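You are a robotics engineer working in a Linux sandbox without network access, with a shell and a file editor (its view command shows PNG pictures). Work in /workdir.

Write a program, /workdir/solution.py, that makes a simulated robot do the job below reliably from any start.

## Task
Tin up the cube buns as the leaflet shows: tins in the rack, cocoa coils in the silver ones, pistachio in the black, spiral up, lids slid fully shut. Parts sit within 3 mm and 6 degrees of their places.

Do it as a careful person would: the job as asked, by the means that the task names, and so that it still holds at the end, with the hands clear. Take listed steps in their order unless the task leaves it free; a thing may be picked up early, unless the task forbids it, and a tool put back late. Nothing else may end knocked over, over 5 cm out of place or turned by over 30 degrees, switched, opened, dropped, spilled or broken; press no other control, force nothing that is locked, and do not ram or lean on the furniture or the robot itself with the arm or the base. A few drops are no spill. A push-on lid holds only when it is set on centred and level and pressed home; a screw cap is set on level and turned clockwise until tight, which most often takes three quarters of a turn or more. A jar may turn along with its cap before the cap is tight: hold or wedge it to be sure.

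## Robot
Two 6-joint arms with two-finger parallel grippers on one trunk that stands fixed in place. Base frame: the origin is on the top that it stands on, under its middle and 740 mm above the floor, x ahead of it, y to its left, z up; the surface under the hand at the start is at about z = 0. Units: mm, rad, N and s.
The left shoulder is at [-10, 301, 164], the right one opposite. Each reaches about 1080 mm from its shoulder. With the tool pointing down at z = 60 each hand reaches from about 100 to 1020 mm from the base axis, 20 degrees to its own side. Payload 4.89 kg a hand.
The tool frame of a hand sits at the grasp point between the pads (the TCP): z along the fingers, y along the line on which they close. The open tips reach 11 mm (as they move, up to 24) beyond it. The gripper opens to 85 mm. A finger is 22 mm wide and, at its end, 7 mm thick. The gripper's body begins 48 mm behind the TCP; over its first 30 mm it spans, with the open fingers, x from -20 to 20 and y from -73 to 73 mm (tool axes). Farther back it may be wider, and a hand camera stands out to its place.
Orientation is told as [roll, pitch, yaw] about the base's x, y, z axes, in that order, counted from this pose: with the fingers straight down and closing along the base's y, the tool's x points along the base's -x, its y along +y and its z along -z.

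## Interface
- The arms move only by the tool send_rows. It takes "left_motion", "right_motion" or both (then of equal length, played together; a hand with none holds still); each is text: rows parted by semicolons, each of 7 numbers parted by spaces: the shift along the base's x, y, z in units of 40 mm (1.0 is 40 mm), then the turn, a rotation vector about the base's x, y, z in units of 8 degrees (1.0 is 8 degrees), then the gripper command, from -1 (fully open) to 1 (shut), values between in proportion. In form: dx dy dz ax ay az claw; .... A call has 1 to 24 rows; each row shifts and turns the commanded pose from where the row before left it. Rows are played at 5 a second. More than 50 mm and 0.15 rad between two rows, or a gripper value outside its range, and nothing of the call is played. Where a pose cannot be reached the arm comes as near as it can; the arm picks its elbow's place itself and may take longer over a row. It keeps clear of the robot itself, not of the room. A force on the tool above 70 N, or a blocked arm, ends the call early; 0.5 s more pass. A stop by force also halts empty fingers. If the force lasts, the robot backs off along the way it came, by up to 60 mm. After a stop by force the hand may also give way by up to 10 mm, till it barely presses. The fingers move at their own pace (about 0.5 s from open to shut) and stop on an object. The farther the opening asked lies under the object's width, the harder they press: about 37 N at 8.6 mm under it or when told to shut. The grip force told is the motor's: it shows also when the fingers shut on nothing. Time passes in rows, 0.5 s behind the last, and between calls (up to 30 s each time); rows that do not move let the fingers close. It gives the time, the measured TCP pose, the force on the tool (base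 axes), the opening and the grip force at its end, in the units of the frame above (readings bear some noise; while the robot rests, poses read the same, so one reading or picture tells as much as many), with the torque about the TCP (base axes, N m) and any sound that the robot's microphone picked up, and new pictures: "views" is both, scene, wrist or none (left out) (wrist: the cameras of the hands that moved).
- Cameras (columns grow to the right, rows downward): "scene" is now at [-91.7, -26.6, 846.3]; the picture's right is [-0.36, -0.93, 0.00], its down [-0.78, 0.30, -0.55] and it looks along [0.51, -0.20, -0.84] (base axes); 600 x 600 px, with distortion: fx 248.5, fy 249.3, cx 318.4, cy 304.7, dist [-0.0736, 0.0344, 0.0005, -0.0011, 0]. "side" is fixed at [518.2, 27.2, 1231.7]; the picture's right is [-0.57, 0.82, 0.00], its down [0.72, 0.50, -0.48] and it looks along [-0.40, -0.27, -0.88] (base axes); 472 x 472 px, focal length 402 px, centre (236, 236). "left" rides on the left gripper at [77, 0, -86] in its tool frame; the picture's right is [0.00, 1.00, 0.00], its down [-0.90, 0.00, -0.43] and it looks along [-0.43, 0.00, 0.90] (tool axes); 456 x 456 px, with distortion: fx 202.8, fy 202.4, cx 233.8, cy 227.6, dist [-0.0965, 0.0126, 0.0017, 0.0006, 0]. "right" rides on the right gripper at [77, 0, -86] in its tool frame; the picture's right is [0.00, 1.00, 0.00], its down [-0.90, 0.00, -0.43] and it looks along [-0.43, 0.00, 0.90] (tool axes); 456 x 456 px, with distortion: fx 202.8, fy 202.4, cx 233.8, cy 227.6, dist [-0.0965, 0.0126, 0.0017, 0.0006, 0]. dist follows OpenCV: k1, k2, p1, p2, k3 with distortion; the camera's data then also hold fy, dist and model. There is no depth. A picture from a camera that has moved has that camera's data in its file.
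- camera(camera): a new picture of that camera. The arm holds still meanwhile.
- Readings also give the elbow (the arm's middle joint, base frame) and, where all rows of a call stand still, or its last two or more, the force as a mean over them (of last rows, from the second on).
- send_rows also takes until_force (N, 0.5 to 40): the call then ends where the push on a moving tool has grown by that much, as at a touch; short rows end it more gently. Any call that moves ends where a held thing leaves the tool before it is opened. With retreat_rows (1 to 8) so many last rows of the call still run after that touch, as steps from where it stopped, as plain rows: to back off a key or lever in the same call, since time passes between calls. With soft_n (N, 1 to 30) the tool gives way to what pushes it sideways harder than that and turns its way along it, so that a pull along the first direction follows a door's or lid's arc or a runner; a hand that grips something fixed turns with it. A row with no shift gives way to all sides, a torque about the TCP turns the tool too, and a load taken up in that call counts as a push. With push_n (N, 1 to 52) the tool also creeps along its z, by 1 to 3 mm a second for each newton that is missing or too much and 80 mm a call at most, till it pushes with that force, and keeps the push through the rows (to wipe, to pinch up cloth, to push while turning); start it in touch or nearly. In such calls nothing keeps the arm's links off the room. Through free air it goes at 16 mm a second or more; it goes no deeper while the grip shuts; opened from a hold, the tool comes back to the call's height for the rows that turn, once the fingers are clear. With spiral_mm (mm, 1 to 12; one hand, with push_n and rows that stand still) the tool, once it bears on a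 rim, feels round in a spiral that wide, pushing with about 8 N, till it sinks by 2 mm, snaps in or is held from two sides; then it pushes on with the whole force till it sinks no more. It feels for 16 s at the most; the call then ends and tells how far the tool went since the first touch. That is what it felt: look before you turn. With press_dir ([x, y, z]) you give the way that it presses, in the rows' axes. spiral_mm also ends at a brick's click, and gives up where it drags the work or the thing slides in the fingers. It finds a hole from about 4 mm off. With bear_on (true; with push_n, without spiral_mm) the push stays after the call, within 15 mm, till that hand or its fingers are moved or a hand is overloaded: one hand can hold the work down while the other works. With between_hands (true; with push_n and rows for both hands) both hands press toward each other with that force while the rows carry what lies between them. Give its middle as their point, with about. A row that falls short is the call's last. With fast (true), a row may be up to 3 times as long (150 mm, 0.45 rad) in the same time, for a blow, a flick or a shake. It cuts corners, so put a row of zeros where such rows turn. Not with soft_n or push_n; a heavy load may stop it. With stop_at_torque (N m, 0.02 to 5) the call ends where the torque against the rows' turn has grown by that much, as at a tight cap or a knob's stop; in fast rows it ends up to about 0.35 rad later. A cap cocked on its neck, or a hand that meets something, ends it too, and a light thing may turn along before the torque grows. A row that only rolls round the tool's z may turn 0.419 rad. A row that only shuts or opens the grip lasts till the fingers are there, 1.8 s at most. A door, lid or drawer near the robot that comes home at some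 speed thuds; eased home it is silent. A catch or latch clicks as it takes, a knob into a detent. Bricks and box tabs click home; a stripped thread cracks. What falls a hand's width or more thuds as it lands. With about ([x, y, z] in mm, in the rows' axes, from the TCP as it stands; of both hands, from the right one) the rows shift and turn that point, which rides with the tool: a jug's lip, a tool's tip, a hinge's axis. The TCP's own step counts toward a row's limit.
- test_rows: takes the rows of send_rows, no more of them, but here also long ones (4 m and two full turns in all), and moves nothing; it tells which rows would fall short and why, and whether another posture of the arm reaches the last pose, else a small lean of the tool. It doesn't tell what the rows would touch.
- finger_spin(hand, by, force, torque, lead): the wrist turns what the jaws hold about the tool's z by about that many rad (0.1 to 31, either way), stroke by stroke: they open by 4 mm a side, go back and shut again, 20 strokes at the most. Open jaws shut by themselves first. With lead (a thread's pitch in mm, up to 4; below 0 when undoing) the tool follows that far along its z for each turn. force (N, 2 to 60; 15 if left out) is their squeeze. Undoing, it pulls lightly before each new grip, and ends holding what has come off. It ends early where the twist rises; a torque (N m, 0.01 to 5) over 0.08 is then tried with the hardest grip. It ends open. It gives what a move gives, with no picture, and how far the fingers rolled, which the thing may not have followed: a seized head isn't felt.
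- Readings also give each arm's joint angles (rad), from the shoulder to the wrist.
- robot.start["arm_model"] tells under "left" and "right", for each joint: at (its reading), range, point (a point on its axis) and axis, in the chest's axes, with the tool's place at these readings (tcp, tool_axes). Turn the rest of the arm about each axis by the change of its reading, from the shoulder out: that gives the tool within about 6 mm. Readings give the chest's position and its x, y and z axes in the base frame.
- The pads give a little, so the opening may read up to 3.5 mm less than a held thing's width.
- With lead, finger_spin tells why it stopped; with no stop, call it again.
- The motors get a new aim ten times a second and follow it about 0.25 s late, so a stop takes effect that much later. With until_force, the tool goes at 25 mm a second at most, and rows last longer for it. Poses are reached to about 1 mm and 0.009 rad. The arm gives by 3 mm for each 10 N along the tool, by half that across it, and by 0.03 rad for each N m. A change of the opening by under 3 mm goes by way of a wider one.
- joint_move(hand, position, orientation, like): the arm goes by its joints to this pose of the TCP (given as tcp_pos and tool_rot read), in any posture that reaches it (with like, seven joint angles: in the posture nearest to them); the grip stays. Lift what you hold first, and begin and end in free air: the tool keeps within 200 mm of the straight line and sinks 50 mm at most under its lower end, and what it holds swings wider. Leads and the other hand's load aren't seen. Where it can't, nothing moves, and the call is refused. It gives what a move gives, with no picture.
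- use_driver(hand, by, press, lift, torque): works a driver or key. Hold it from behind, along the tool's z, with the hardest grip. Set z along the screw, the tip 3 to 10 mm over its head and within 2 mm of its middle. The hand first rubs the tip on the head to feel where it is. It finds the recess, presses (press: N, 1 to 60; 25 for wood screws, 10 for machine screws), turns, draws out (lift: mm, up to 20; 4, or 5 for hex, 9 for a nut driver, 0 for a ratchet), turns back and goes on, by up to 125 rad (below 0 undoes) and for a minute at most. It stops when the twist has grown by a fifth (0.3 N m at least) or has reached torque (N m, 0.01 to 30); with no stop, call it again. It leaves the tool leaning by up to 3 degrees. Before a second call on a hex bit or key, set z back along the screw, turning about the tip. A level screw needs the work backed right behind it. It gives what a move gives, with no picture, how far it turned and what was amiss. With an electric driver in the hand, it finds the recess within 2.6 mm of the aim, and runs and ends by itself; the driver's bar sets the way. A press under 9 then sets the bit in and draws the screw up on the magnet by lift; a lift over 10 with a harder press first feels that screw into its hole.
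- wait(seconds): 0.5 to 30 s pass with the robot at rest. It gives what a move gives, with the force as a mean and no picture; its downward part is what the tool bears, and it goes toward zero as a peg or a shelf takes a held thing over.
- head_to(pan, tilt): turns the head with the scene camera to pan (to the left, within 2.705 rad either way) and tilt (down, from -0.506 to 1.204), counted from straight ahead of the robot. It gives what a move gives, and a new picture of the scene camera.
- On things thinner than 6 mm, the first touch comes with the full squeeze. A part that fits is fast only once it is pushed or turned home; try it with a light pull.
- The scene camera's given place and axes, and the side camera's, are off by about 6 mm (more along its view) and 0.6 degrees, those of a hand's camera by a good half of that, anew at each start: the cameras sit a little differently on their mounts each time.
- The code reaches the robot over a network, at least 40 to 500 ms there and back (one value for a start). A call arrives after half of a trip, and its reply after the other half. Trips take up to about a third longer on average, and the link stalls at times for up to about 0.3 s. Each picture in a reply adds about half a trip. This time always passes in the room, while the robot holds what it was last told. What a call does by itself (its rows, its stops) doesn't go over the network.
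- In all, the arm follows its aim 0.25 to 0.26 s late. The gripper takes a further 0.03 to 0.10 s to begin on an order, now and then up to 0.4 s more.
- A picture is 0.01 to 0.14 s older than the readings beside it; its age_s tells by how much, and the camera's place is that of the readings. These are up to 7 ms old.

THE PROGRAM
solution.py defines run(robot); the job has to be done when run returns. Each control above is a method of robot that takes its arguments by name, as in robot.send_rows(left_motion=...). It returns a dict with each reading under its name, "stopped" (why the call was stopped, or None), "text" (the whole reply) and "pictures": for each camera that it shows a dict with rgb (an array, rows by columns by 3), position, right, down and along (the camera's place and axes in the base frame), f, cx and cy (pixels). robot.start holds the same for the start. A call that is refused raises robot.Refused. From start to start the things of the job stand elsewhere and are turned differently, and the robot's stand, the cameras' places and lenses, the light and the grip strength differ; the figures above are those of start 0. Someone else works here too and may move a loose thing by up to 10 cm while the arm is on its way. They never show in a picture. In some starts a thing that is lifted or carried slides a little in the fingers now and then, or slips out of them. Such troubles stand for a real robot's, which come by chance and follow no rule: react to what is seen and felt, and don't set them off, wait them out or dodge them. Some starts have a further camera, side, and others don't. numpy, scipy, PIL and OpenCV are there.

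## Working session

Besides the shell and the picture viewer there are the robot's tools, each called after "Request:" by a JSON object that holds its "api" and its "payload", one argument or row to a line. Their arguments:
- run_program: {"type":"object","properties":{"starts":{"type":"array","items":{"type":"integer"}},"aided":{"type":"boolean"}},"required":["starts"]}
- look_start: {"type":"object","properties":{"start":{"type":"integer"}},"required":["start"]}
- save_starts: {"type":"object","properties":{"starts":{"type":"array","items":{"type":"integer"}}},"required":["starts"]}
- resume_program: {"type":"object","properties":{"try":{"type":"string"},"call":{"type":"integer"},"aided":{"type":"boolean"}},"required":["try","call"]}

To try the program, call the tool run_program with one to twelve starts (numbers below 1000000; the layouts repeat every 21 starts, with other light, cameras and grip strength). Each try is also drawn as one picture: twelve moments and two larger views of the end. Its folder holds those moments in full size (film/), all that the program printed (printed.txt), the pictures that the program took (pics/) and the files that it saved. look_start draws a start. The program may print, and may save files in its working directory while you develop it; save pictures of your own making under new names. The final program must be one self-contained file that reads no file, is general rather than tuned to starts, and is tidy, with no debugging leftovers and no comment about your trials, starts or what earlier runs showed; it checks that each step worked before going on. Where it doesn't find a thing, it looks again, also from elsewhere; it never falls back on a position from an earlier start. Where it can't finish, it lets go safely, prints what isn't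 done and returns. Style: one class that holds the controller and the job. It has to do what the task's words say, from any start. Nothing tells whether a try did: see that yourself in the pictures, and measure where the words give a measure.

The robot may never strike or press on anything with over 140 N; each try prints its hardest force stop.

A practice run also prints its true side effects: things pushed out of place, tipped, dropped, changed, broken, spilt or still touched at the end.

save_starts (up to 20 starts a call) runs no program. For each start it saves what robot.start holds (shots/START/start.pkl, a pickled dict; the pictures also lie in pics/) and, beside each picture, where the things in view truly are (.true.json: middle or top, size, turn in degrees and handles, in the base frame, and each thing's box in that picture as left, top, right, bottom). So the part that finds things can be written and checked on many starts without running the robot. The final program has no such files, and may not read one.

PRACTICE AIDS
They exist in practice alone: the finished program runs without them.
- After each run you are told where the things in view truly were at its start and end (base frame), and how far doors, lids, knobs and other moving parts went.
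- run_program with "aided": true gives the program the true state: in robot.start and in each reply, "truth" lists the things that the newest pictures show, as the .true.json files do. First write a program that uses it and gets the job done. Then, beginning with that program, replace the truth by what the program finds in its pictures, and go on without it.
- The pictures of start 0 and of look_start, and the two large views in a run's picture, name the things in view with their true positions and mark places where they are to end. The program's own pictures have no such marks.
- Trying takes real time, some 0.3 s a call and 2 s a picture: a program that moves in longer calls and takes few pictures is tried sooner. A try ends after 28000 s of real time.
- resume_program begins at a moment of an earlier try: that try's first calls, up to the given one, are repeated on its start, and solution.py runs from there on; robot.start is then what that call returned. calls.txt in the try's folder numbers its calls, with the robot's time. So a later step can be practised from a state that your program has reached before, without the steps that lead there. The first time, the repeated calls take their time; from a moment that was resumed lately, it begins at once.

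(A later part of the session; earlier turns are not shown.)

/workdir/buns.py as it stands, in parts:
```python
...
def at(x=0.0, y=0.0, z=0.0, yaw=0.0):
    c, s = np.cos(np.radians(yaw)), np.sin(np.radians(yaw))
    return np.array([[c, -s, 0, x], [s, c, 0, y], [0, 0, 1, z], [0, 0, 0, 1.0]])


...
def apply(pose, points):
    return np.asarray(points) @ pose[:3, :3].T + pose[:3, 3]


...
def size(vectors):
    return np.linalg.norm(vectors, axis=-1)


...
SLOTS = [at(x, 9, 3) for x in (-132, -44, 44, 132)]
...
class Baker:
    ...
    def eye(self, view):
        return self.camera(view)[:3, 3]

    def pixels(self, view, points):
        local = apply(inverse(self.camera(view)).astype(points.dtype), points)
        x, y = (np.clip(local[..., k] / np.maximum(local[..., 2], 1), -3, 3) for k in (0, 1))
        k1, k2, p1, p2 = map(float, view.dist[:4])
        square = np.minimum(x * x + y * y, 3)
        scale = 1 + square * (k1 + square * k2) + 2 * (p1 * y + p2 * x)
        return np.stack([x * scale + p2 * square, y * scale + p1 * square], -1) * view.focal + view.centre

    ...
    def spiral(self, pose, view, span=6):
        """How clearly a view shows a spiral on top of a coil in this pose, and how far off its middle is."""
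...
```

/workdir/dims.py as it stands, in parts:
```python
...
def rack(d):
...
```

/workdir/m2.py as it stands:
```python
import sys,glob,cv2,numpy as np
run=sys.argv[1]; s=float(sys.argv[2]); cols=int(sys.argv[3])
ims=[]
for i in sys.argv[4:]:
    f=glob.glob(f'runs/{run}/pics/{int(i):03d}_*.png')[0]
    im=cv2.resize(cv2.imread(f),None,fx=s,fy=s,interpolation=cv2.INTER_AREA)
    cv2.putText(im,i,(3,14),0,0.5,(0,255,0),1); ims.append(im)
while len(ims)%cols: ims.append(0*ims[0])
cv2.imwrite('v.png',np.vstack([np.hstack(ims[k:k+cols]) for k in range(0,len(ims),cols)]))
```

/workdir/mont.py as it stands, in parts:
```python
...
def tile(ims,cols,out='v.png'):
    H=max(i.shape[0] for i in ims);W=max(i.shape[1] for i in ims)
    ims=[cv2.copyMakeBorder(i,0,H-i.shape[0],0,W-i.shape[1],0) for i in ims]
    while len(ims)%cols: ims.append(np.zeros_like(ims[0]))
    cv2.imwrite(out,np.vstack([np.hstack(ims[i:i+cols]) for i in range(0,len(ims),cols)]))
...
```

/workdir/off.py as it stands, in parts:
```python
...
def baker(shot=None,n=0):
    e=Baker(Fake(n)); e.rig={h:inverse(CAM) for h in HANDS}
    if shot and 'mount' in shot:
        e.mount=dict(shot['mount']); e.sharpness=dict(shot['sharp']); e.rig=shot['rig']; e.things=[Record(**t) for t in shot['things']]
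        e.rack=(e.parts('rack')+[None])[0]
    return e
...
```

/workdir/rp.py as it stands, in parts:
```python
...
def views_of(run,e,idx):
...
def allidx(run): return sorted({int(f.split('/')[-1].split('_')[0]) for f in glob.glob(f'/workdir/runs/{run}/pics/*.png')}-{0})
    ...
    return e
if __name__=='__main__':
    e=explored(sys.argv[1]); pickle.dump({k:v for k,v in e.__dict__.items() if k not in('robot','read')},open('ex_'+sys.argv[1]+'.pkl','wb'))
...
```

Request:
{"api": "run_program", "payload": {
  "starts": [240,242,243,244,245,246,247,248,249,250,251]
}}

```text
start 240: the program ran to its end; ended at 961 s after 690 calls; force stops 0; side effects: none; picture: runs/047_start240/film.png
truly, at the start (base frame, mm): tin rack middle [270.0, 14.0, 15.0], turned -90.0 degrees; cube tin middle [251.0, 328.0, 28.0], turned -25.0 degrees; cocoa dough coil middle [392.0, 128.0, 22.0], turned 134.0 degrees; sliding lid middle [200.0, -249.0, 13.0], turned 176.0 degrees; cube tin middle [140.0, 238.0, 28.0], turned 173.0 degrees; pistachio dough coil middle [104.0, 71.0, 14.0], turned -20.0 degrees; sliding lid middle [246.0, -350.0, 13.0], turned -118.0 degrees; cube tin middle [357.0, 404.0, 28.0], turned 12.0 degrees; cocoa dough coil middle [534.0, 403.0, 14.0], turned -101.0 degrees; sliding lid middle [408.0, -340.0, 13.0], turned 143.0 degrees; cube tin middle [423.0, 306.0, 28.0], turned 66.0 degrees; pistachio dough coil middle [90.0, -35.0, 14.0], turned 42.0 degrees; sliding lid middle [414.0, -148.0, 13.0], turned -43.0 degrees; leaflet middle [608.0, 139.0, 133.0], turned -87.0 degrees; pastry board middle [396.0, 77.0, 4.0], turned -90.0 degrees; brownie pack middle [146.0, -685.0, 9.0], turned -4.0 degrees
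truly, at the end (base frame, mm): tin rack middle [271.0, 14.0, 15.0], turned -90.0 degrees; cube tin middle [281.0, -29.0, 31.0], turned 90.0 degrees; cocoa dough coil middle [280.0, 145.0, 21.0], turned 142.0 degrees; sliding lid middle [282.0, -29.0, 67.0], turned -90.0 degrees; cube tin middle [281.0, 59.0, 31.0], turned -90.0 degrees; pistachio dough coil middle [280.0, 59.0, 21.0], turned 42.0 degrees; sliding lid middle [282.0, 60.0, 67.0], turned -90.0 degrees; cube tin middle [280.0, 147.0, 31.0], turned -90.0 degrees; sliding lid middle [281.0, 146.0, 67.0], turned -90.0 degrees; cube tin middle [281.0, -117.0, 31.0], turned 90.0 degrees; sliding lid middle [282.0, -117.0, 67.0], turned -90.0 degrees; pastry board middle [396.0, 77.0, 4.0], turned -90.0 degrees; leaflet middle [608.0, 139.0, 133.0], turned -87.0 degrees
Trouble with a tin: the held thing left the tool
Trouble with a tin: the fingers did not close on the part
Trouble with a lid: the held thing left the tool
Trouble with a lid: the held thing left the tool
All four buns are tinned up.

start 242: the program ran to its end; ended at 615 s after 514 calls; force stops 0; side effects: none; picture: runs/047_start242/film.png
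truly, at the start (base frame, mm): tin rack middle [255.0, 50.0, 15.0], turned -89.0 degrees; cube tin middle [72.0, 287.0, 28.0], turned -112.0 degrees; cocoa dough coil middle [349.0, -304.0, 14.0], turned 97.0 degrees; sliding lid middle [186.0, -359.0, 13.0], turned 125.0 degrees; cube tin middle [184.0, 477.0, 28.0], turned 125.0 degrees; pistachio dough coil middle [422.0, 106.0, 22.0], turned -42.0 degrees; sliding lid middle [114.0, -97.0, 13.0], turned 136.0 degrees; cube tin middle [330.0, 332.0, 28.0], turned -27.0 degrees; cocoa dough coil middle [108.0, 38.0, 14.0], turned 104.0 degrees; sliding lid middle [59.0, -204.0, 13.0], turned 22.0 degrees; cube tin middle [139.0, 165.0, 28.0], turned -26.0 degrees; pistachio dough coil middle [438.0, -150.0, 14.0], turned 74.0 degrees; sliding lid middle [254.0, -210.0, 13.0], turned -101.0 degrees; leaflet middle [610.0, 6.0, 133.0], turned -86.0 degrees; pastry board middle [398.0, 62.0, 4.0], turned -96.0 degrees
truly, at the end (base frame, mm): tin rack middle [255.0, 50.0, 15.0], turned -90.0 degrees; cube tin middle [265.0, 7.0, 31.0], turned -90.0 degrees; sliding lid middle [266.0, 6.0, 67.0], turned -90.0 degrees; cube tin middle [266.0, -82.0, 31.0], turned 90.0 degrees; pistachio dough coil middle [265.0, 95.0, 21.0], turned -17.0 degrees; sliding lid middle [267.0, -81.0, 67.0], turned -90.0 degrees; cube tin middle [264.0, 182.0, 31.0], turned 90.0 degrees; sliding lid middle [266.0, 95.0, 67.0], turned -89.0 degrees; cube tin middle [265.0, 95.0, 31.0], turned -89.0 degrees; pistachio dough coil middle [266.0, -83.0, 21.0], turned 103.0 degrees; sliding lid middle [265.0, 183.0, 67.0], turned -89.0 degrees; pastry board middle [398.0, 62.0, 4.0], turned -96.0 degrees; leaflet middle [610.0, 6.0,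 133.0], turned -86.0 degrees
Trouble with a lid: the held thing left the tool
All four buns are tinned up.

start 243: the program ran to its end; ended at 740 s after 534 calls; force stops 0; side effects: none; picture: runs/047_start243/film.png
truly, at the start (base frame, mm): tin rack middle [248.0, -138.0, 15.0], turned -90.0 degrees; cube tin middle [242.0, 118.0, 28.0], turned 14.0 degrees; cocoa dough coil middle [375.0, -159.0, 22.0], turned 71.0 degrees; sliding lid middle [254.0, -554.0, 13.0], turned 12.0 degrees; cube tin middle [487.0, 122.0, 28.0], turned 8.0 degrees; pistachio dough coil middle [261.0, -446.0, 14.0], turned 79.0 degrees; sliding lid middle [33.0, -258.0, 13.0], turned 1.0 degrees; cube tin middle [181.0, 220.0, 28.0], turned -60.0 degrees; cocoa dough coil middle [392.0, -337.0, 22.0], turned -105.0 degrees; sliding lid middle [137.0, -257.0, 13.0], turned 8.0 degrees; cube tin middle [377.0, 122.0, 28.0], turned -84.0 degrees; pistachio dough coil middle [426.0, 25.0, 14.0], turned -107.0 degrees; sliding lid middle [91.0, -154.0, 13.0], turned 127.0 degrees; leaflet middle [603.0, -182.0, 133.0], turned -82.0 degrees; pastry board middle [391.0, -231.0, 4.0], turned -83.0 degrees
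truly, at the end (base frame, mm): tin rack middle [248.0, -138.0, 15.0], turned -90.0 degrees; cube tin middle [257.0, -6.0, 31.0], turned 90.0 degrees; cocoa dough coil middle [256.0, -6.0, 21.0], turned 102.0 degrees; sliding lid middle [258.0, -6.0, 67.0], turned -90.0 degrees; cube tin middle [258.0, -94.0, 31.0], turned 90.0 degrees; pistachio dough coil middle [258.0, -269.0, 21.0], turned 139.0 degrees; sliding lid middle [260.0, -269.0, 67.0], turned -90.0 degrees; cube tin middle [259.0, -183.0, 31.0], turned -90.0 degrees; cocoa dough coil middle [257.0, -182.0, 21.0], turned -34.0 degrees; sliding lid middle [260.0, -183.0, 67.0], turned -90.0 degrees; cube tin middle [259.0, -270.0, 31.0], turned -90.0 degrees; pistachio dough coil middle [257.0, -95.0, 21.0], turned -76.0 degrees; sliding lid middle [259.0, -94.0, 67.0], turned -90.0 degrees; pastry board middle [391.0, -231.0, 4.0], turned -83.0 degrees; leaflet middle [603.0, -182.0, 133.0], turned -82.0 degrees
Trouble with a tin: the held thing left the tool
Trouble with a lid: the held thing left the tool
All four buns are tinned up.

start 244: the program ran to its end; ended at 589 s after 481 calls; force stops 0; side effects: none; picture: runs/047_start244/film.png
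truly, at the start (base frame, mm): tin rack middle [252.0, 50.0, 15.0], turned -90.0 degrees; cube tin middle [101.0, 96.0, 28.0], turned -80.0 degrees; cocoa dough coil middle [371.0, -13.0, 22.0], turned -67.0 degrees; sliding lid middle [142.0, -206.0, 13.0], turned -28.0 degrees; cube tin middle [139.0, 223.0, 28.0], turned -105.0 degrees; pistachio dough coil middle [404.0, -161.0, 18.0], turned 59.0 degrees; sliding lid middle [439.0, -283.0, 13.0], turned -17.0 degrees; cube tin middle [468.0, 416.0, 28.0], turned -2.0 degrees; cocoa dough coil middle [421.0, 239.0, 14.0], turned -38.0 degrees; sliding lid middle [256.0, -420.0, 13.0], turned 167.0 degrees; cube tin middle [247.0, 376.0, 28.0], turned -143.0 degrees; pistachio dough coil middle [413.0, 333.0, 14.0], turned 96.0 degrees; sliding lid middle [257.0, -221.0, 13.0], turned -24.0 degrees; pastry board middle [407.0, 5.0, 4.0], turned -81.0 degrees; leaflet middle [588.0, 122.0, 133.0], turned -90.0 degrees; brownie pack middle [146.0, -685.0, 9.0], turned -4.0 degrees
truly, at the end (base frame, mm): tin rack middle [252.0, 50.0, 15.0], turned -90.0 degrees; cube tin middle [262.0, 181.0, 31.0], turned -90.0 degrees; cocoa dough coil middle [261.0, 181.0, 21.0], turned -91.0 degrees; sliding lid middle [263.0, 93.0, 67.0], turned -90.0 degrees; cube tin middle [262.0, 94.0, 31.0], turned -90.0 degrees; pistachio dough coil middle [262.0, -81.0, 21.0], turned 49.0 degrees; sliding lid middle [263.0, -83.0, 67.0], turned -90.0 degrees; cube tin middle [262.0, 5.0, 31.0], turned -90.0 degrees; cocoa dough coil middle [263.0, 5.0, 21.0], turned -92.0 degrees; sliding lid middle [263.0, 181.0, 67.0], turned -90.0 degrees; cube tin middle [262.0, -82.0, 31.0], turned -90.0 degrees; pistachio dough coil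 middle [262.0, 94.0, 21.0], turned 42.0 degrees; sliding lid middle [263.0, 5.0, 67.0], turned -90.0 degrees; docker handle middle [264.0, 576.0, 12.0], turned -87.0 degrees; pastry board middle [407.0, 5.0, 4.0], turned -81.0 degrees; drying board middle [406.0, 565.0, 10.0], turned -90.0 degrees
All four buns are tinned up.

start 245: the program ran to its end; ended at 631 s after 538 calls; force stops 0; side effects: none; picture: runs/047_start245/film.png
truly, at the start (base frame, mm): tin rack middle [212.0, -91.0, 15.0], turned -90.0 degrees; cube tin middle [40.0, 99.0, 28.0], turned -160.0 degrees; cocoa dough coil middle [163.0, 199.0, 14.0], turned 150.0 degrees; sliding lid middle [334.0, -329.0, 13.0], turned 112.0 degrees; cube tin middle [66.0, 273.0, 28.0], turned -125.0 degrees; pistachio dough coil middle [-1.0, -245.0, 14.0], turned -125.0 degrees; sliding lid middle [215.0, -390.0, 13.0], turned -91.0 degrees; cube tin middle [369.0, 268.0, 28.0], turned -153.0 degrees; cocoa dough coil middle [306.0, 34.0, 22.0], turned -23.0 degrees; sliding lid middle [97.0, -189.0, 13.0], turned 154.0 degrees; cube tin middle [94.0, -75.0, 28.0], turned 84.0 degrees; pistachio dough coil middle [400.0, -94.0, 14.0], turned -16.0 degrees; sliding lid middle [325.0, -510.0, 13.0], turned -98.0 degrees; leaflet middle [542.0, -159.0, 133.0], turned -90.0 degrees; pastry board middle [326.0, -100.0, 4.0], turned -90.0 degrees
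truly, at the end (base frame, mm): tin rack middle [212.0, -91.0, 15.0], turned -90.0 degrees; cube tin middle [222.0, -135.0, 31.0], turned -90.0 degrees; cocoa dough coil middle [222.0, -137.0, 21.0], turned -167.0 degrees; sliding lid middle [223.0, -48.0, 67.0], turned -90.0 degrees; cube tin middle [221.0, -223.0, 31.0], turned 89.0 degrees; pistachio dough coil middle [219.0, -224.0, 21.0], turned -153.0 degrees; sliding lid middle [222.0, -222.0, 67.0], turned -91.0 degrees; cube tin middle [222.0, 40.0, 31.0], turned -90.0 degrees; cocoa dough coil middle [222.0, 40.0, 21.0], turned 36.0 degrees; sliding lid middle [223.0, 40.0, 67.0], turned -90.0 degrees; cube tin middle [222.0, -47.0, 31.0], turned 90.0 degrees; pistachio dough coil middle [221.0, -48.0, 21.0], turned 51.0 degrees; sliding lid middle [223.0, -136.0, 67.0], turned -90.0 degrees; pastry board middle [326.0, -100.0, 4.0], turned -90.0 degrees; leaflet middle [542.0, -159.0, 133.0], turned -90.0 degrees
Trouble with a coil: the fingers did not close on the part
Trouble with a coil: the held thing left the tool
Trouble with a lid: the held thing left the tool
All four buns are tinned up.

start 246: the program ran to its end; ended at 561 s after 486 calls; force stops 0; side effects: none; picture: runs/047_start246/film.png
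truly, at the start (base frame, mm): tin rack middle [252.0, 50.0, 15.0], turned -90.0 degrees; cube tin middle [60.0, 270.0, 28.0], turned 169.0 degrees; cocoa dough coil middle [349.0, -79.0, 22.0], turned -9.0 degrees; sliding lid middle [226.0, -195.0, 13.0], turned -12.0 degrees; cube tin middle [205.0, 361.0, 28.0], turned 50.0 degrees; pistachio dough coil middle [445.0, 0.0, 18.0], turned -152.0 degrees; sliding lid middle [224.0, -312.0, 13.0], turned 6.0 degrees; cube tin middle [358.0, 407.0, 28.0], turned -3.0 degrees; cocoa dough coil middle [414.0, 201.0, 19.0], turned 162.0 degrees; sliding lid middle [369.0, -293.0, 13.0], turned 116.0 degrees; cube tin middle [426.0, 294.0, 28.0], turned -37.0 degrees; pistachio dough coil middle [329.0, 279.0, 14.0], turned -146.0 degrees; sliding lid middle [421.0, -170.0, 13.0], turned -24.0 degrees; leaflet middle [609.0, 40.0, 133.0], turned -95.0 degrees; pastry board middle [393.0, 43.0, 4.0], turned -97.0 degrees
truly, at the end (base frame, mm): tin rack middle [253.0, 50.0, 15.0], turned -90.0 degrees; cube tin middle [262.0, 7.0, 31.0], turned 90.0 degrees; cocoa dough coil middle [262.0, 5.0, 21.0], turned 47.0 degrees; sliding lid middle [263.0, 8.0, 67.0], turned -90.0 degrees; cube tin middle [262.0, -82.0, 31.0], turned 90.0 degrees; pistachio dough coil middle [262.0, -83.0, 21.0], turned -82.0 degrees; sliding lid middle [264.0, 95.0, 67.0], turned -90.0 degrees; cube tin middle [263.0, 182.0, 31.0], turned 90.0 degrees; cocoa dough coil middle [264.0, 182.0, 21.0], turned 160.0 degrees; sliding lid middle [264.0, 182.0, 67.0], turned -90.0 degrees; cube tin middle [263.0, 94.0, 31.0], turned -90.0 degrees; pistachio dough coil middle [262.0, 94.0, 21.0], turned -146.0 degrees; sliding lid middle [263.0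, -81.0, 67.0], turned -90.0 degrees; pastry board middle [393.0, 43.0, 4.0], turned -97.0 degrees; leaflet middle [609.0, 40.0, 133.0], turned -95.0 degrees
All four buns are tinned up.

start 247: the program ran to its end; ended at 611 s after 523 calls; force stops 0; side effects: none; picture: runs/047_start247/film.png
truly, at the start (base frame, mm): tin rack middle [266.0, 43.0, 15.0], turned -88.0 degrees; cube tin middle [224.0, 304.0, 28.0], turned 147.0 degrees; cocoa dough coil middle [475.0, -36.0, 14.0], turned 21.0 degrees; sliding lid middle [212.0, -286.0, 13.0], turned 29.0 degrees; cube tin middle [452.0, 278.0, 28.0], turned 140.0 degrees; pistachio dough coil middle [440.0, -225.0, 14.0], turned -10.0 degrees; sliding lid middle [306.0, -412.0, 13.0], turned -101.0 degrees; cube tin middle [230.0, 420.0, 28.0], turned -166.0 degrees; cocoa dough coil middle [131.0, -18.0, 14.0], turned 158.0 degrees; sliding lid middle [529.0, -203.0, 13.0], turned 107.0 degrees; cube tin middle [361.0, 304.0, 28.0], turned -93.0 degrees; pistachio dough coil middle [131.0, 116.0, 14.0], turned -78.0 degrees; sliding lid middle [353.0, -244.0, 13.0], turned -105.0 degrees; pastry board middle [376.0, 50.0, 4.0], turned -90.0 degrees; leaflet middle [631.0, 92.0, 133.0], turned -90.0 degrees; brownie pack middle [146.0, -685.0, 9.0], turned -4.0 degrees
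truly, at the end (base frame, mm): tin rack middle [266.0, 43.0, 15.0], turned -88.0 degrees; cube tin middle [272.0, 175.0, 31.0], turned 91.0 degrees; cocoa dough coil middle [271.0, 174.0, 21.0], turned 48.0 degrees; sliding lid middle [280.0, -89.0, 67.0], turned -88.0 degrees; cube tin middle [275.0, 86.0, 31.0], turned 91.0 degrees; pistachio dough coil middle [273.0, 86.0, 21.0], turned 50.0 degrees; sliding lid middle [278.0, -2.0, 67.0], turned -88.0 degrees; cube tin middle [277.0, -2.0, 31.0], turned 92.0 degrees; cocoa dough coil middle [277.0, -3.0, 21.0], turned 75.0 degrees; sliding lid middle [276.0, 86.0, 67.0], turned -89.0 degrees; cube tin middle [279.0, -88.0, 31.0], turned 92.0 degrees; pistachio dough coil middle [278.0, -88.0, 21.0], turned -78.0 degrees; sliding lid middle [273.0, 175.0, 67.0], turned -89.0 degrees; pastry board middle [376.0, 50.0, 4.0], turned -90.0 degrees; leaflet middle [631.0, 92.0, 133.0], turned -90.0 degrees
Trouble with a tin: the fingers did not close on the part
All four buns are tinned up.

start 248: the program ran to its end; ended at 775 s after 602 calls; force stops 0; side effects: none; picture: runs/047_start248/film.png
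truly, at the start (base frame, mm): tin rack middle [268.0, 22.0, 15.0], turned -90.0 degrees; cube tin middle [121.0, 286.0, 28.0], turned -129.0 degrees; cocoa dough coil middle [138.0, 139.0, 14.0], turned 106.0 degrees; sliding lid middle [82.0, -281.0, 13.0], turned 170.0 degrees; cube tin middle [309.0, 431.0, 28.0], turned -91.0 degrees; pistachio dough coil middle [424.0, -92.0, 22.0], turned -80.0 degrees; sliding lid middle [498.0, -367.0, 13.0], turned -107.0 degrees; cube tin middle [264.0, 336.0, 28.0], turned -44.0 degrees; cocoa dough coil middle [455.0, 187.0, 22.0], turned -127.0 degrees; sliding lid middle [389.0, -340.0, 13.0], turned -66.0 degrees; cube tin middle [514.0, 295.0, 28.0], turned -153.0 degrees; pistachio dough coil middle [468.0, 102.0, 18.0], turned -50.0 degrees; sliding lid middle [239.0, -237.0, 13.0], turned -19.0 degrees; leaflet middle [616.0, -43.0, 133.0], turned -90.0 degrees; pastry board middle [406.0, 46.0, 4.0], turned -96.0 degrees; brownie pack middle [146.0, -685.0, 9.0], turned -4.0 degrees
truly, at the end (base frame, mm): tin rack middle [268.0, 22.0, 15.0], turned -90.0 degrees; cube tin middle [278.0, -22.0, 31.0], turned -90.0 degrees; cocoa dough coil middle [278.0, -22.0, 21.0], turned 105.0 degrees; sliding lid middle [279.0, -21.0, 67.0], turned -90.0 degrees; cube tin middle [278.0, -109.0, 31.0], turned -90.0 degrees; pistachio dough coil middle [278.0, 66.0, 21.0], turned -43.0 degrees; sliding lid middle [279.0, 66.0, 67.0], turned -90.0 degrees; cube tin middle [278.0, 155.0, 31.0], turned -90.0 degrees; cocoa dough coil middle [277.0, 154.0, 21.0], turned -131.0 degrees; sliding lid middle [279.0, 154.0, 67.0], turned -90.0 degrees; cube tin middle [278.0, 66.0, 31.0], turned -90.0 degrees; pistachio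 dough coil middle [278.0, -109.0, 21.0], turned 11.0 degrees; sliding lid middle [279.0, -108.0, 67.0], turned -90.0 degrees; pastry board middle [406.0, 46.0, 4.0], turned -96.0 degrees; leaflet middle [616.0, -43.0, 133.0], turned -90.0 degrees
Trouble with a tin: the held thing left the tool
Trouble with a lid: the fingers did not close on the part
All four buns are tinned up.

start 249: the program ran to its end; ended at 754 s after 513 calls; force stops 0; side effects: none; picture: runs/047_start249/film.png
truly, at the start (base frame, mm): tin rack middle [244.0, 130.0, 15.0], turned -91.0 degrees; cube tin middle [69.0, 115.0, 28.0], turned -96.0 degrees; cocoa dough coil middle [425.0, 225.0, 19.0], turned 152.0 degrees; sliding lid middle [185.0, -129.0, 13.0], turned 25.0 degrees; cube tin middle [309.0, 404.0, 28.0], turned 170.0 degrees; pistachio dough coil middle [444.0, -259.0, 14.0], turned 75.0 degrees; sliding lid middle [123.0, -258.0, 13.0], turned -110.0 degrees; cube tin middle [205.0, 452.0, 28.0], turned -51.0 degrees; cocoa dough coil middle [344.0, 156.0, 22.0], turned -18.0 degrees; sliding lid middle [238.0, -261.0, 13.0], turned -105.0 degrees; cube tin middle [501.0, 318.0, 28.0], turned 93.0 degrees; pistachio dough coil middle [420.0, 336.0, 14.0], turned 90.0 degrees; sliding lid middle [436.0, -92.0, 13.0], turned 23.0 degrees; leaflet middle [601.0, 55.0, 133.0], turned -89.0 degrees; pastry board middle [378.0, 119.0, 4.0], turned -88.0 degrees
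truly, at the end (base frame, mm): tin rack middle [244.0, 130.0, 15.0], turned -91.0 degrees; cube tin middle [253.0, 87.0, 31.0], turned -91.0 degrees; cocoa dough coil middle [253.0, 87.0, 21.0], turned 165.0 degrees; sliding lid middle [254.0, 87.0, 67.0], turned -91.0 degrees; cube tin middle [255.0, 174.0, 31.0], turned -91.0 degrees; pistachio dough coil middle [254.0, 174.0, 21.0], turned 144.0 degrees; sliding lid middle [258.0, 262.0, 67.0], turned -91.0 degrees; cube tin middle [257.0, 262.0, 31.0], turned -91.0 degrees; cocoa dough coil middle [258.0, 261.0, 21.0], turned 49.0 degrees; sliding lid middle [256.0, 174.0, 67.0], turned -91.0 degrees; cube tin middle [251.0, -1.0, 31.0], turned 89.0 degrees; pistachio dough coil middle [251.0, -2.0, 21.0], turned 94.0 degrees; sliding lid middle [252.0, -1.0, 67.0], turned -91.0 degrees; docker handle middle [264.0, 626.0, 12.0], turned -87.0 degrees; pastry board middle [378.0, 119.0, 4.0], turned -88.0 degrees; drying board middle [406.0, 615.0, 10.0], turned -90.0 degrees
Trouble with a lid: the held thing left the tool
All four buns are tinned up.

start 250: the program ran to its end; ended at 662 s after 563 calls; force stops 0; side effects: none; picture: runs/047_start250/film.png
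truly, at the start (base frame, mm): tin rack middle [252.0, -50.0, 15.0], turned -90.0 degrees; cube tin middle [447.0, 145.0, 28.0], turned 42.0 degrees; cocoa dough coil middle [99.0, 11.0, 14.0], turned -138.0 degrees; sliding lid middle [121.0, -102.0, 13.0], turned 65.0 degrees; cube tin middle [273.0, 237.0, 28.0], turned 74.0 degrees; pistachio dough coil middle [469.0, -240.0, 19.0], turned -63.0 degrees; sliding lid middle [308.0, -303.0, 13.0], turned -76.0 degrees; cube tin middle [291.0, 329.0, 28.0], turned -79.0 degrees; cocoa dough coil middle [155.0, 107.0, 14.0], turned -175.0 degrees; sliding lid middle [453.0, -388.0, 13.0], turned -156.0 degrees; cube tin middle [39.0, 135.0, 28.0], turned -54.0 degrees; pistachio dough coil middle [439.0, 271.0, 14.0], turned 115.0 degrees; sliding lid middle [190.0, -317.0, 13.0], turned -19.0 degrees; leaflet middle [624.0, -95.0, 133.0], turned -92.0 degrees; pastry board middle [411.0, -89.0, 4.0], turned -81.0 degrees
truly, at the end (base frame, mm): tin rack middle [252.0, -50.0, 15.0], turned -90.0 degrees; cube tin middle [262.0, 82.0, 31.0], turned 90.0 degrees; cocoa dough coil middle [262.0, -96.0, 21.0], turned 162.0 degrees; sliding lid middle [263.0, -95.0, 67.0], turned -90.0 degrees; cube tin middle [262.0, -7.0, 31.0], turned 90.0 degrees; pistachio dough coil middle [261.0, -182.0, 21.0], turned 8.0 degrees; sliding lid middle [263.0, -7.0, 67.0], turned -90.0 degrees; cube tin middle [262.0, -95.0, 31.0], turned -90.0 degrees; cocoa dough coil middle [261.0, 81.0, 21.0], turned -109.0 degrees; sliding lid middle [263.0, 82.0, 67.0], turned -90.0 degrees; cube tin middle [262.0, -182.0, 31.0], turned -90.0 degrees; pistachio dough coil middle [262.0, -6.0, 21.0], turned 146.0 degrees; sliding lid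 middle [263.0, -182.0, 67.0], turned -90.0 degrees; pastry board middle [411.0, -89.0, 4.0], turned -81.0 degrees; leaflet middle [624.0, -95.0, 133.0], turned -92.0 degrees
Trouble with a tin: the held thing left the tool
Trouble with a lid: the held thing left the tool
All four buns are tinned up.

start 251: the program ran to its end; ended at 669 s after 489 calls; force stops 0; side effects: none; picture: runs/047_start251/film.png
truly, at the start (base frame, mm): tin rack middle [252.0, -150.0, 15.0], turned -90.0 degrees; cube tin middle [327.0, 95.0, 28.0], turned -5.0 degrees; cocoa dough coil middle [407.0, -100.0, 22.0], turned -121.0 degrees; sliding lid middle [328.0, -455.0, 13.0], turned 4.0 degrees; cube tin middle [320.0, 205.0, 28.0], turned -131.0 degrees; pistachio dough coil middle [441.0, -213.0, 22.0], turned -11.0 degrees; sliding lid middle [320.0, -566.0, 13.0], turned -72.0 degrees; cube tin middle [531.0, 111.0, 28.0], turned 27.0 degrees; cocoa dough coil middle [432.0, 43.0, 14.0], turned 132.0 degrees; sliding lid middle [103.0, -202.0, 13.0], turned -160.0 degrees; cube tin middle [81.0, 164.0, 28.0], turned 81.0 degrees; pistachio dough coil middle [97.0, -78.0, 14.0], turned -4.0 degrees; sliding lid middle [182.0, -613.0, 13.0], turned 112.0 degrees; leaflet middle [609.0, -197.0, 133.0], turned -85.0 degrees; pastry board middle [420.0, -167.0, 4.0], turned -90.0 degrees
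truly, at the end (base frame, mm): tin rack middle [252.0, -150.0, 15.0], turned -90.0 degrees; cube tin middle [262.0, -193.0, 31.0], turned 90.0 degrees; cocoa dough coil middle [261.0, -17.0, 21.0], turned -87.0 degrees; sliding lid middle [262.0, -280.0, 67.0], turned -90.0 degrees; cube tin middle [262.0, -105.0, 31.0], turned -90.0 degrees; pistachio dough coil middle [262.0, -105.0, 21.0], turned 49.0 degrees; sliding lid middle [263.0, -192.0, 67.0], turned -90.0 degrees; cube tin middle [262.0, -17.0, 31.0], turned 90.0 degrees; cocoa dough coil middle [261.0, -193.0, 21.0], turned 161.0 degrees; sliding lid middle [263.0, -105.0, 67.0], turned -90.0 degrees; cube tin middle [262.0, -281.0, 31.0], turned 90.0 degrees; pistachio dough coil middle [261.0, -281.0, 21.0], turned -75.0 degrees; sliding lid middle [263.0, -16.0, 67.0], turned -90.0 degrees; pastry board middle [420.0, -167.0, 4.0], turned -90.0 degrees; leaflet middle [609.0, -197.0, 133.0], turned -85.0 degrees
All four buns are tinned up.
```

```bash
cd /workdir && cat > chk.py <<'E'
from rp import *
def sheet(R,out='v.png'):
    rows=[]
    for run,(x,y,yaw) in R.items():
        e=baker(); V=views_of(run,e,allidx(run)[28:]); rack=at(x,y,0,yaw); ims=[]
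        for s in SLOTS:
            p=rack@s@at(0,1,4); best=None
            for v in V:
                px=e.pixels(v,apply(p,[(0,0,26.)]))[0]; d=e.eye(v)-p[:3,3]
                if (px>45).all() and px[0]<410 and px[1]<300 and size(d[:2])<0.3*d[2] and d[2]<280:
                    c=e.spiral(p,v)[0]
                    if best is None or c>best[0]: best=(c,v,px)
            c,v,px=best; im=cv2.getRectSubPix(v.rgb[:,:,::-1].copy(),(104,104),tuple(map(float,px))); im=cv2.resize(im,(150,150),interpolation=cv2.INTER_CUBIC)
            im=(255*(im/255.)**0.7).astype(np.uint8); cv2.putText(im,f'{run[-3:]} #{v.i}',(2,12),0,0.42,(255,0,255)); ims.append(im)
        ims.append(cv2.resize(V[-1].rgb[:300,78:378,::-1],(150,150),interpolation=cv2.INTER_AREA))
        rows.append(np.hstack(ims))
    tile(rows,2,out)
if __name__=='__main__':
    sheet({f'047_start{k}':v for k,v in {240:(271,14,-90),242:(255,50,-90),243:(248,-138,-90),244:(252,50,-90),245:(212,-91,-90),246:(253,50,-90),247:(266,43,-88),248:(268,22,-90),249:(244,130,-91),250:(252,-50,-90),251:(252,-150,-90)}.items()})
E
python chk.py
```

```text
(no output)
```

View /workdir/v.png

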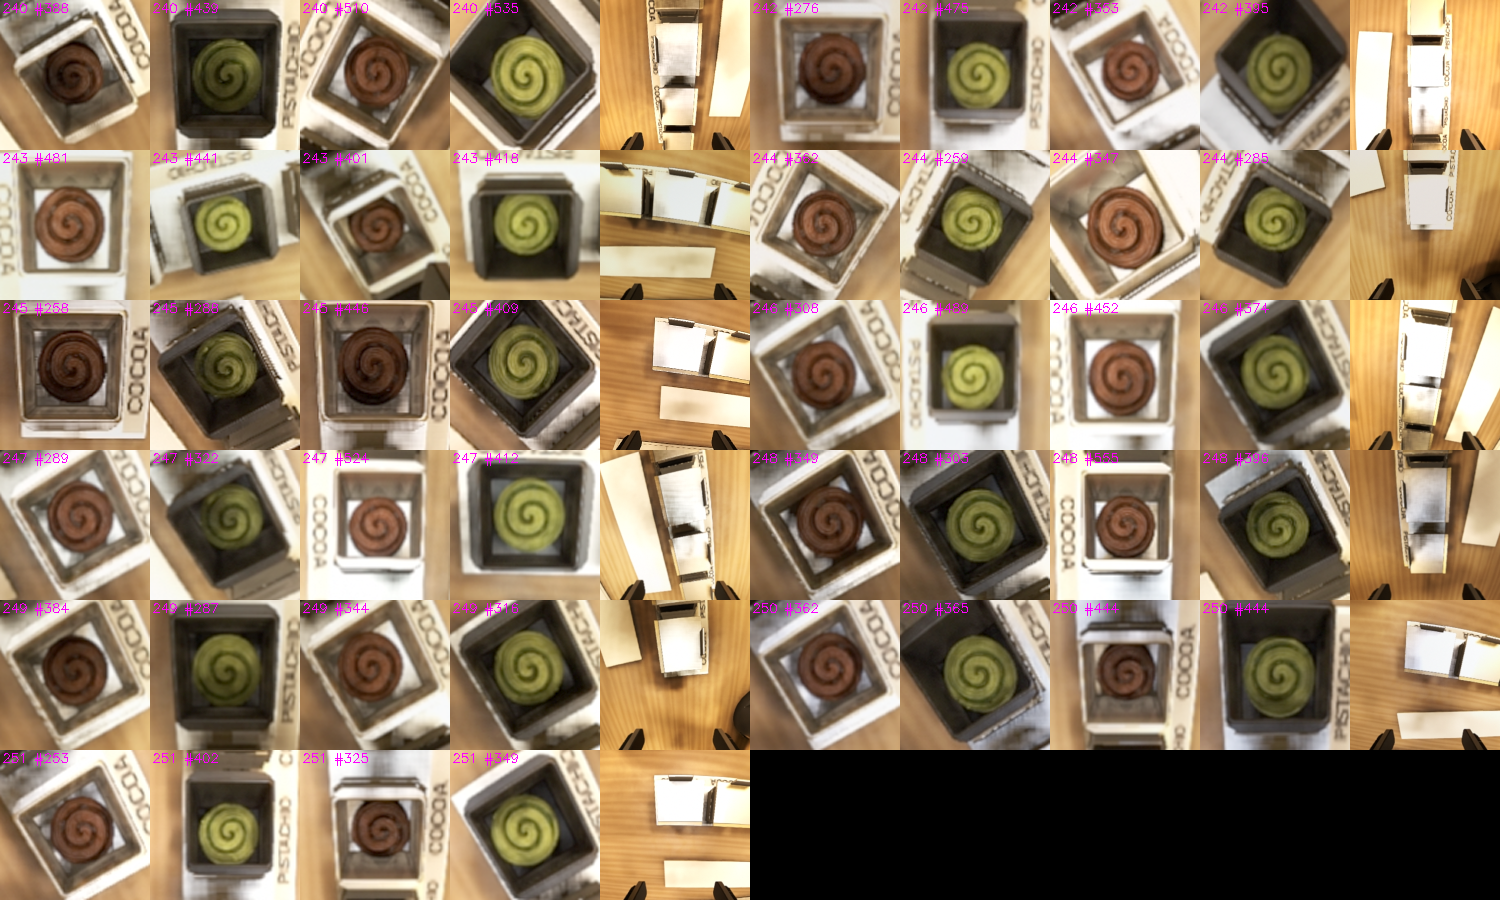

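```bash
cd /workdir && cmp buns.py solution.py && head -15 solution.py && grep -n "open(\|pickle\|truth\|imwrite\|print(\|sleep" solution.py; grep -n -i "#.*\(start\b\|trial\|run \|earlier\)" solution.py; grep -c "^class " solution.py; python m2.py 047_start240 0.6 5 $(ls runs/047_start240/pics | grep png | cut -d_ -f1 | sort -n | awk '$1>150 && $1<235' | head -15)
```

```text
"""Tin up the cube buns: four tins into the rack, a dough coil into each, and a lid slid onto each.

All things are found by fitting edge models to the pictures of the hand cameras, which are
calibrated on the rack first. Poses are 4 x 4 matrices in the base frame, in mm; angles are in degrees.
"""
from contextlib import suppress
from itertools import product
from types import SimpleNamespace as Record

import cv2
import numpy as np
from scipy.ndimage import maximum_filter, maximum_filter1d, uniform_filter1d
from scipy.spatial.transform import Rotation


1473:            print(f"Trouble with a {plan.part.kind}: {trouble}")
1518:                print(f"Trouble: {trouble}")
1524:        print("Not in place: " + ", ".join(undone) if undone else "All four buns are tinned up.")
1
```

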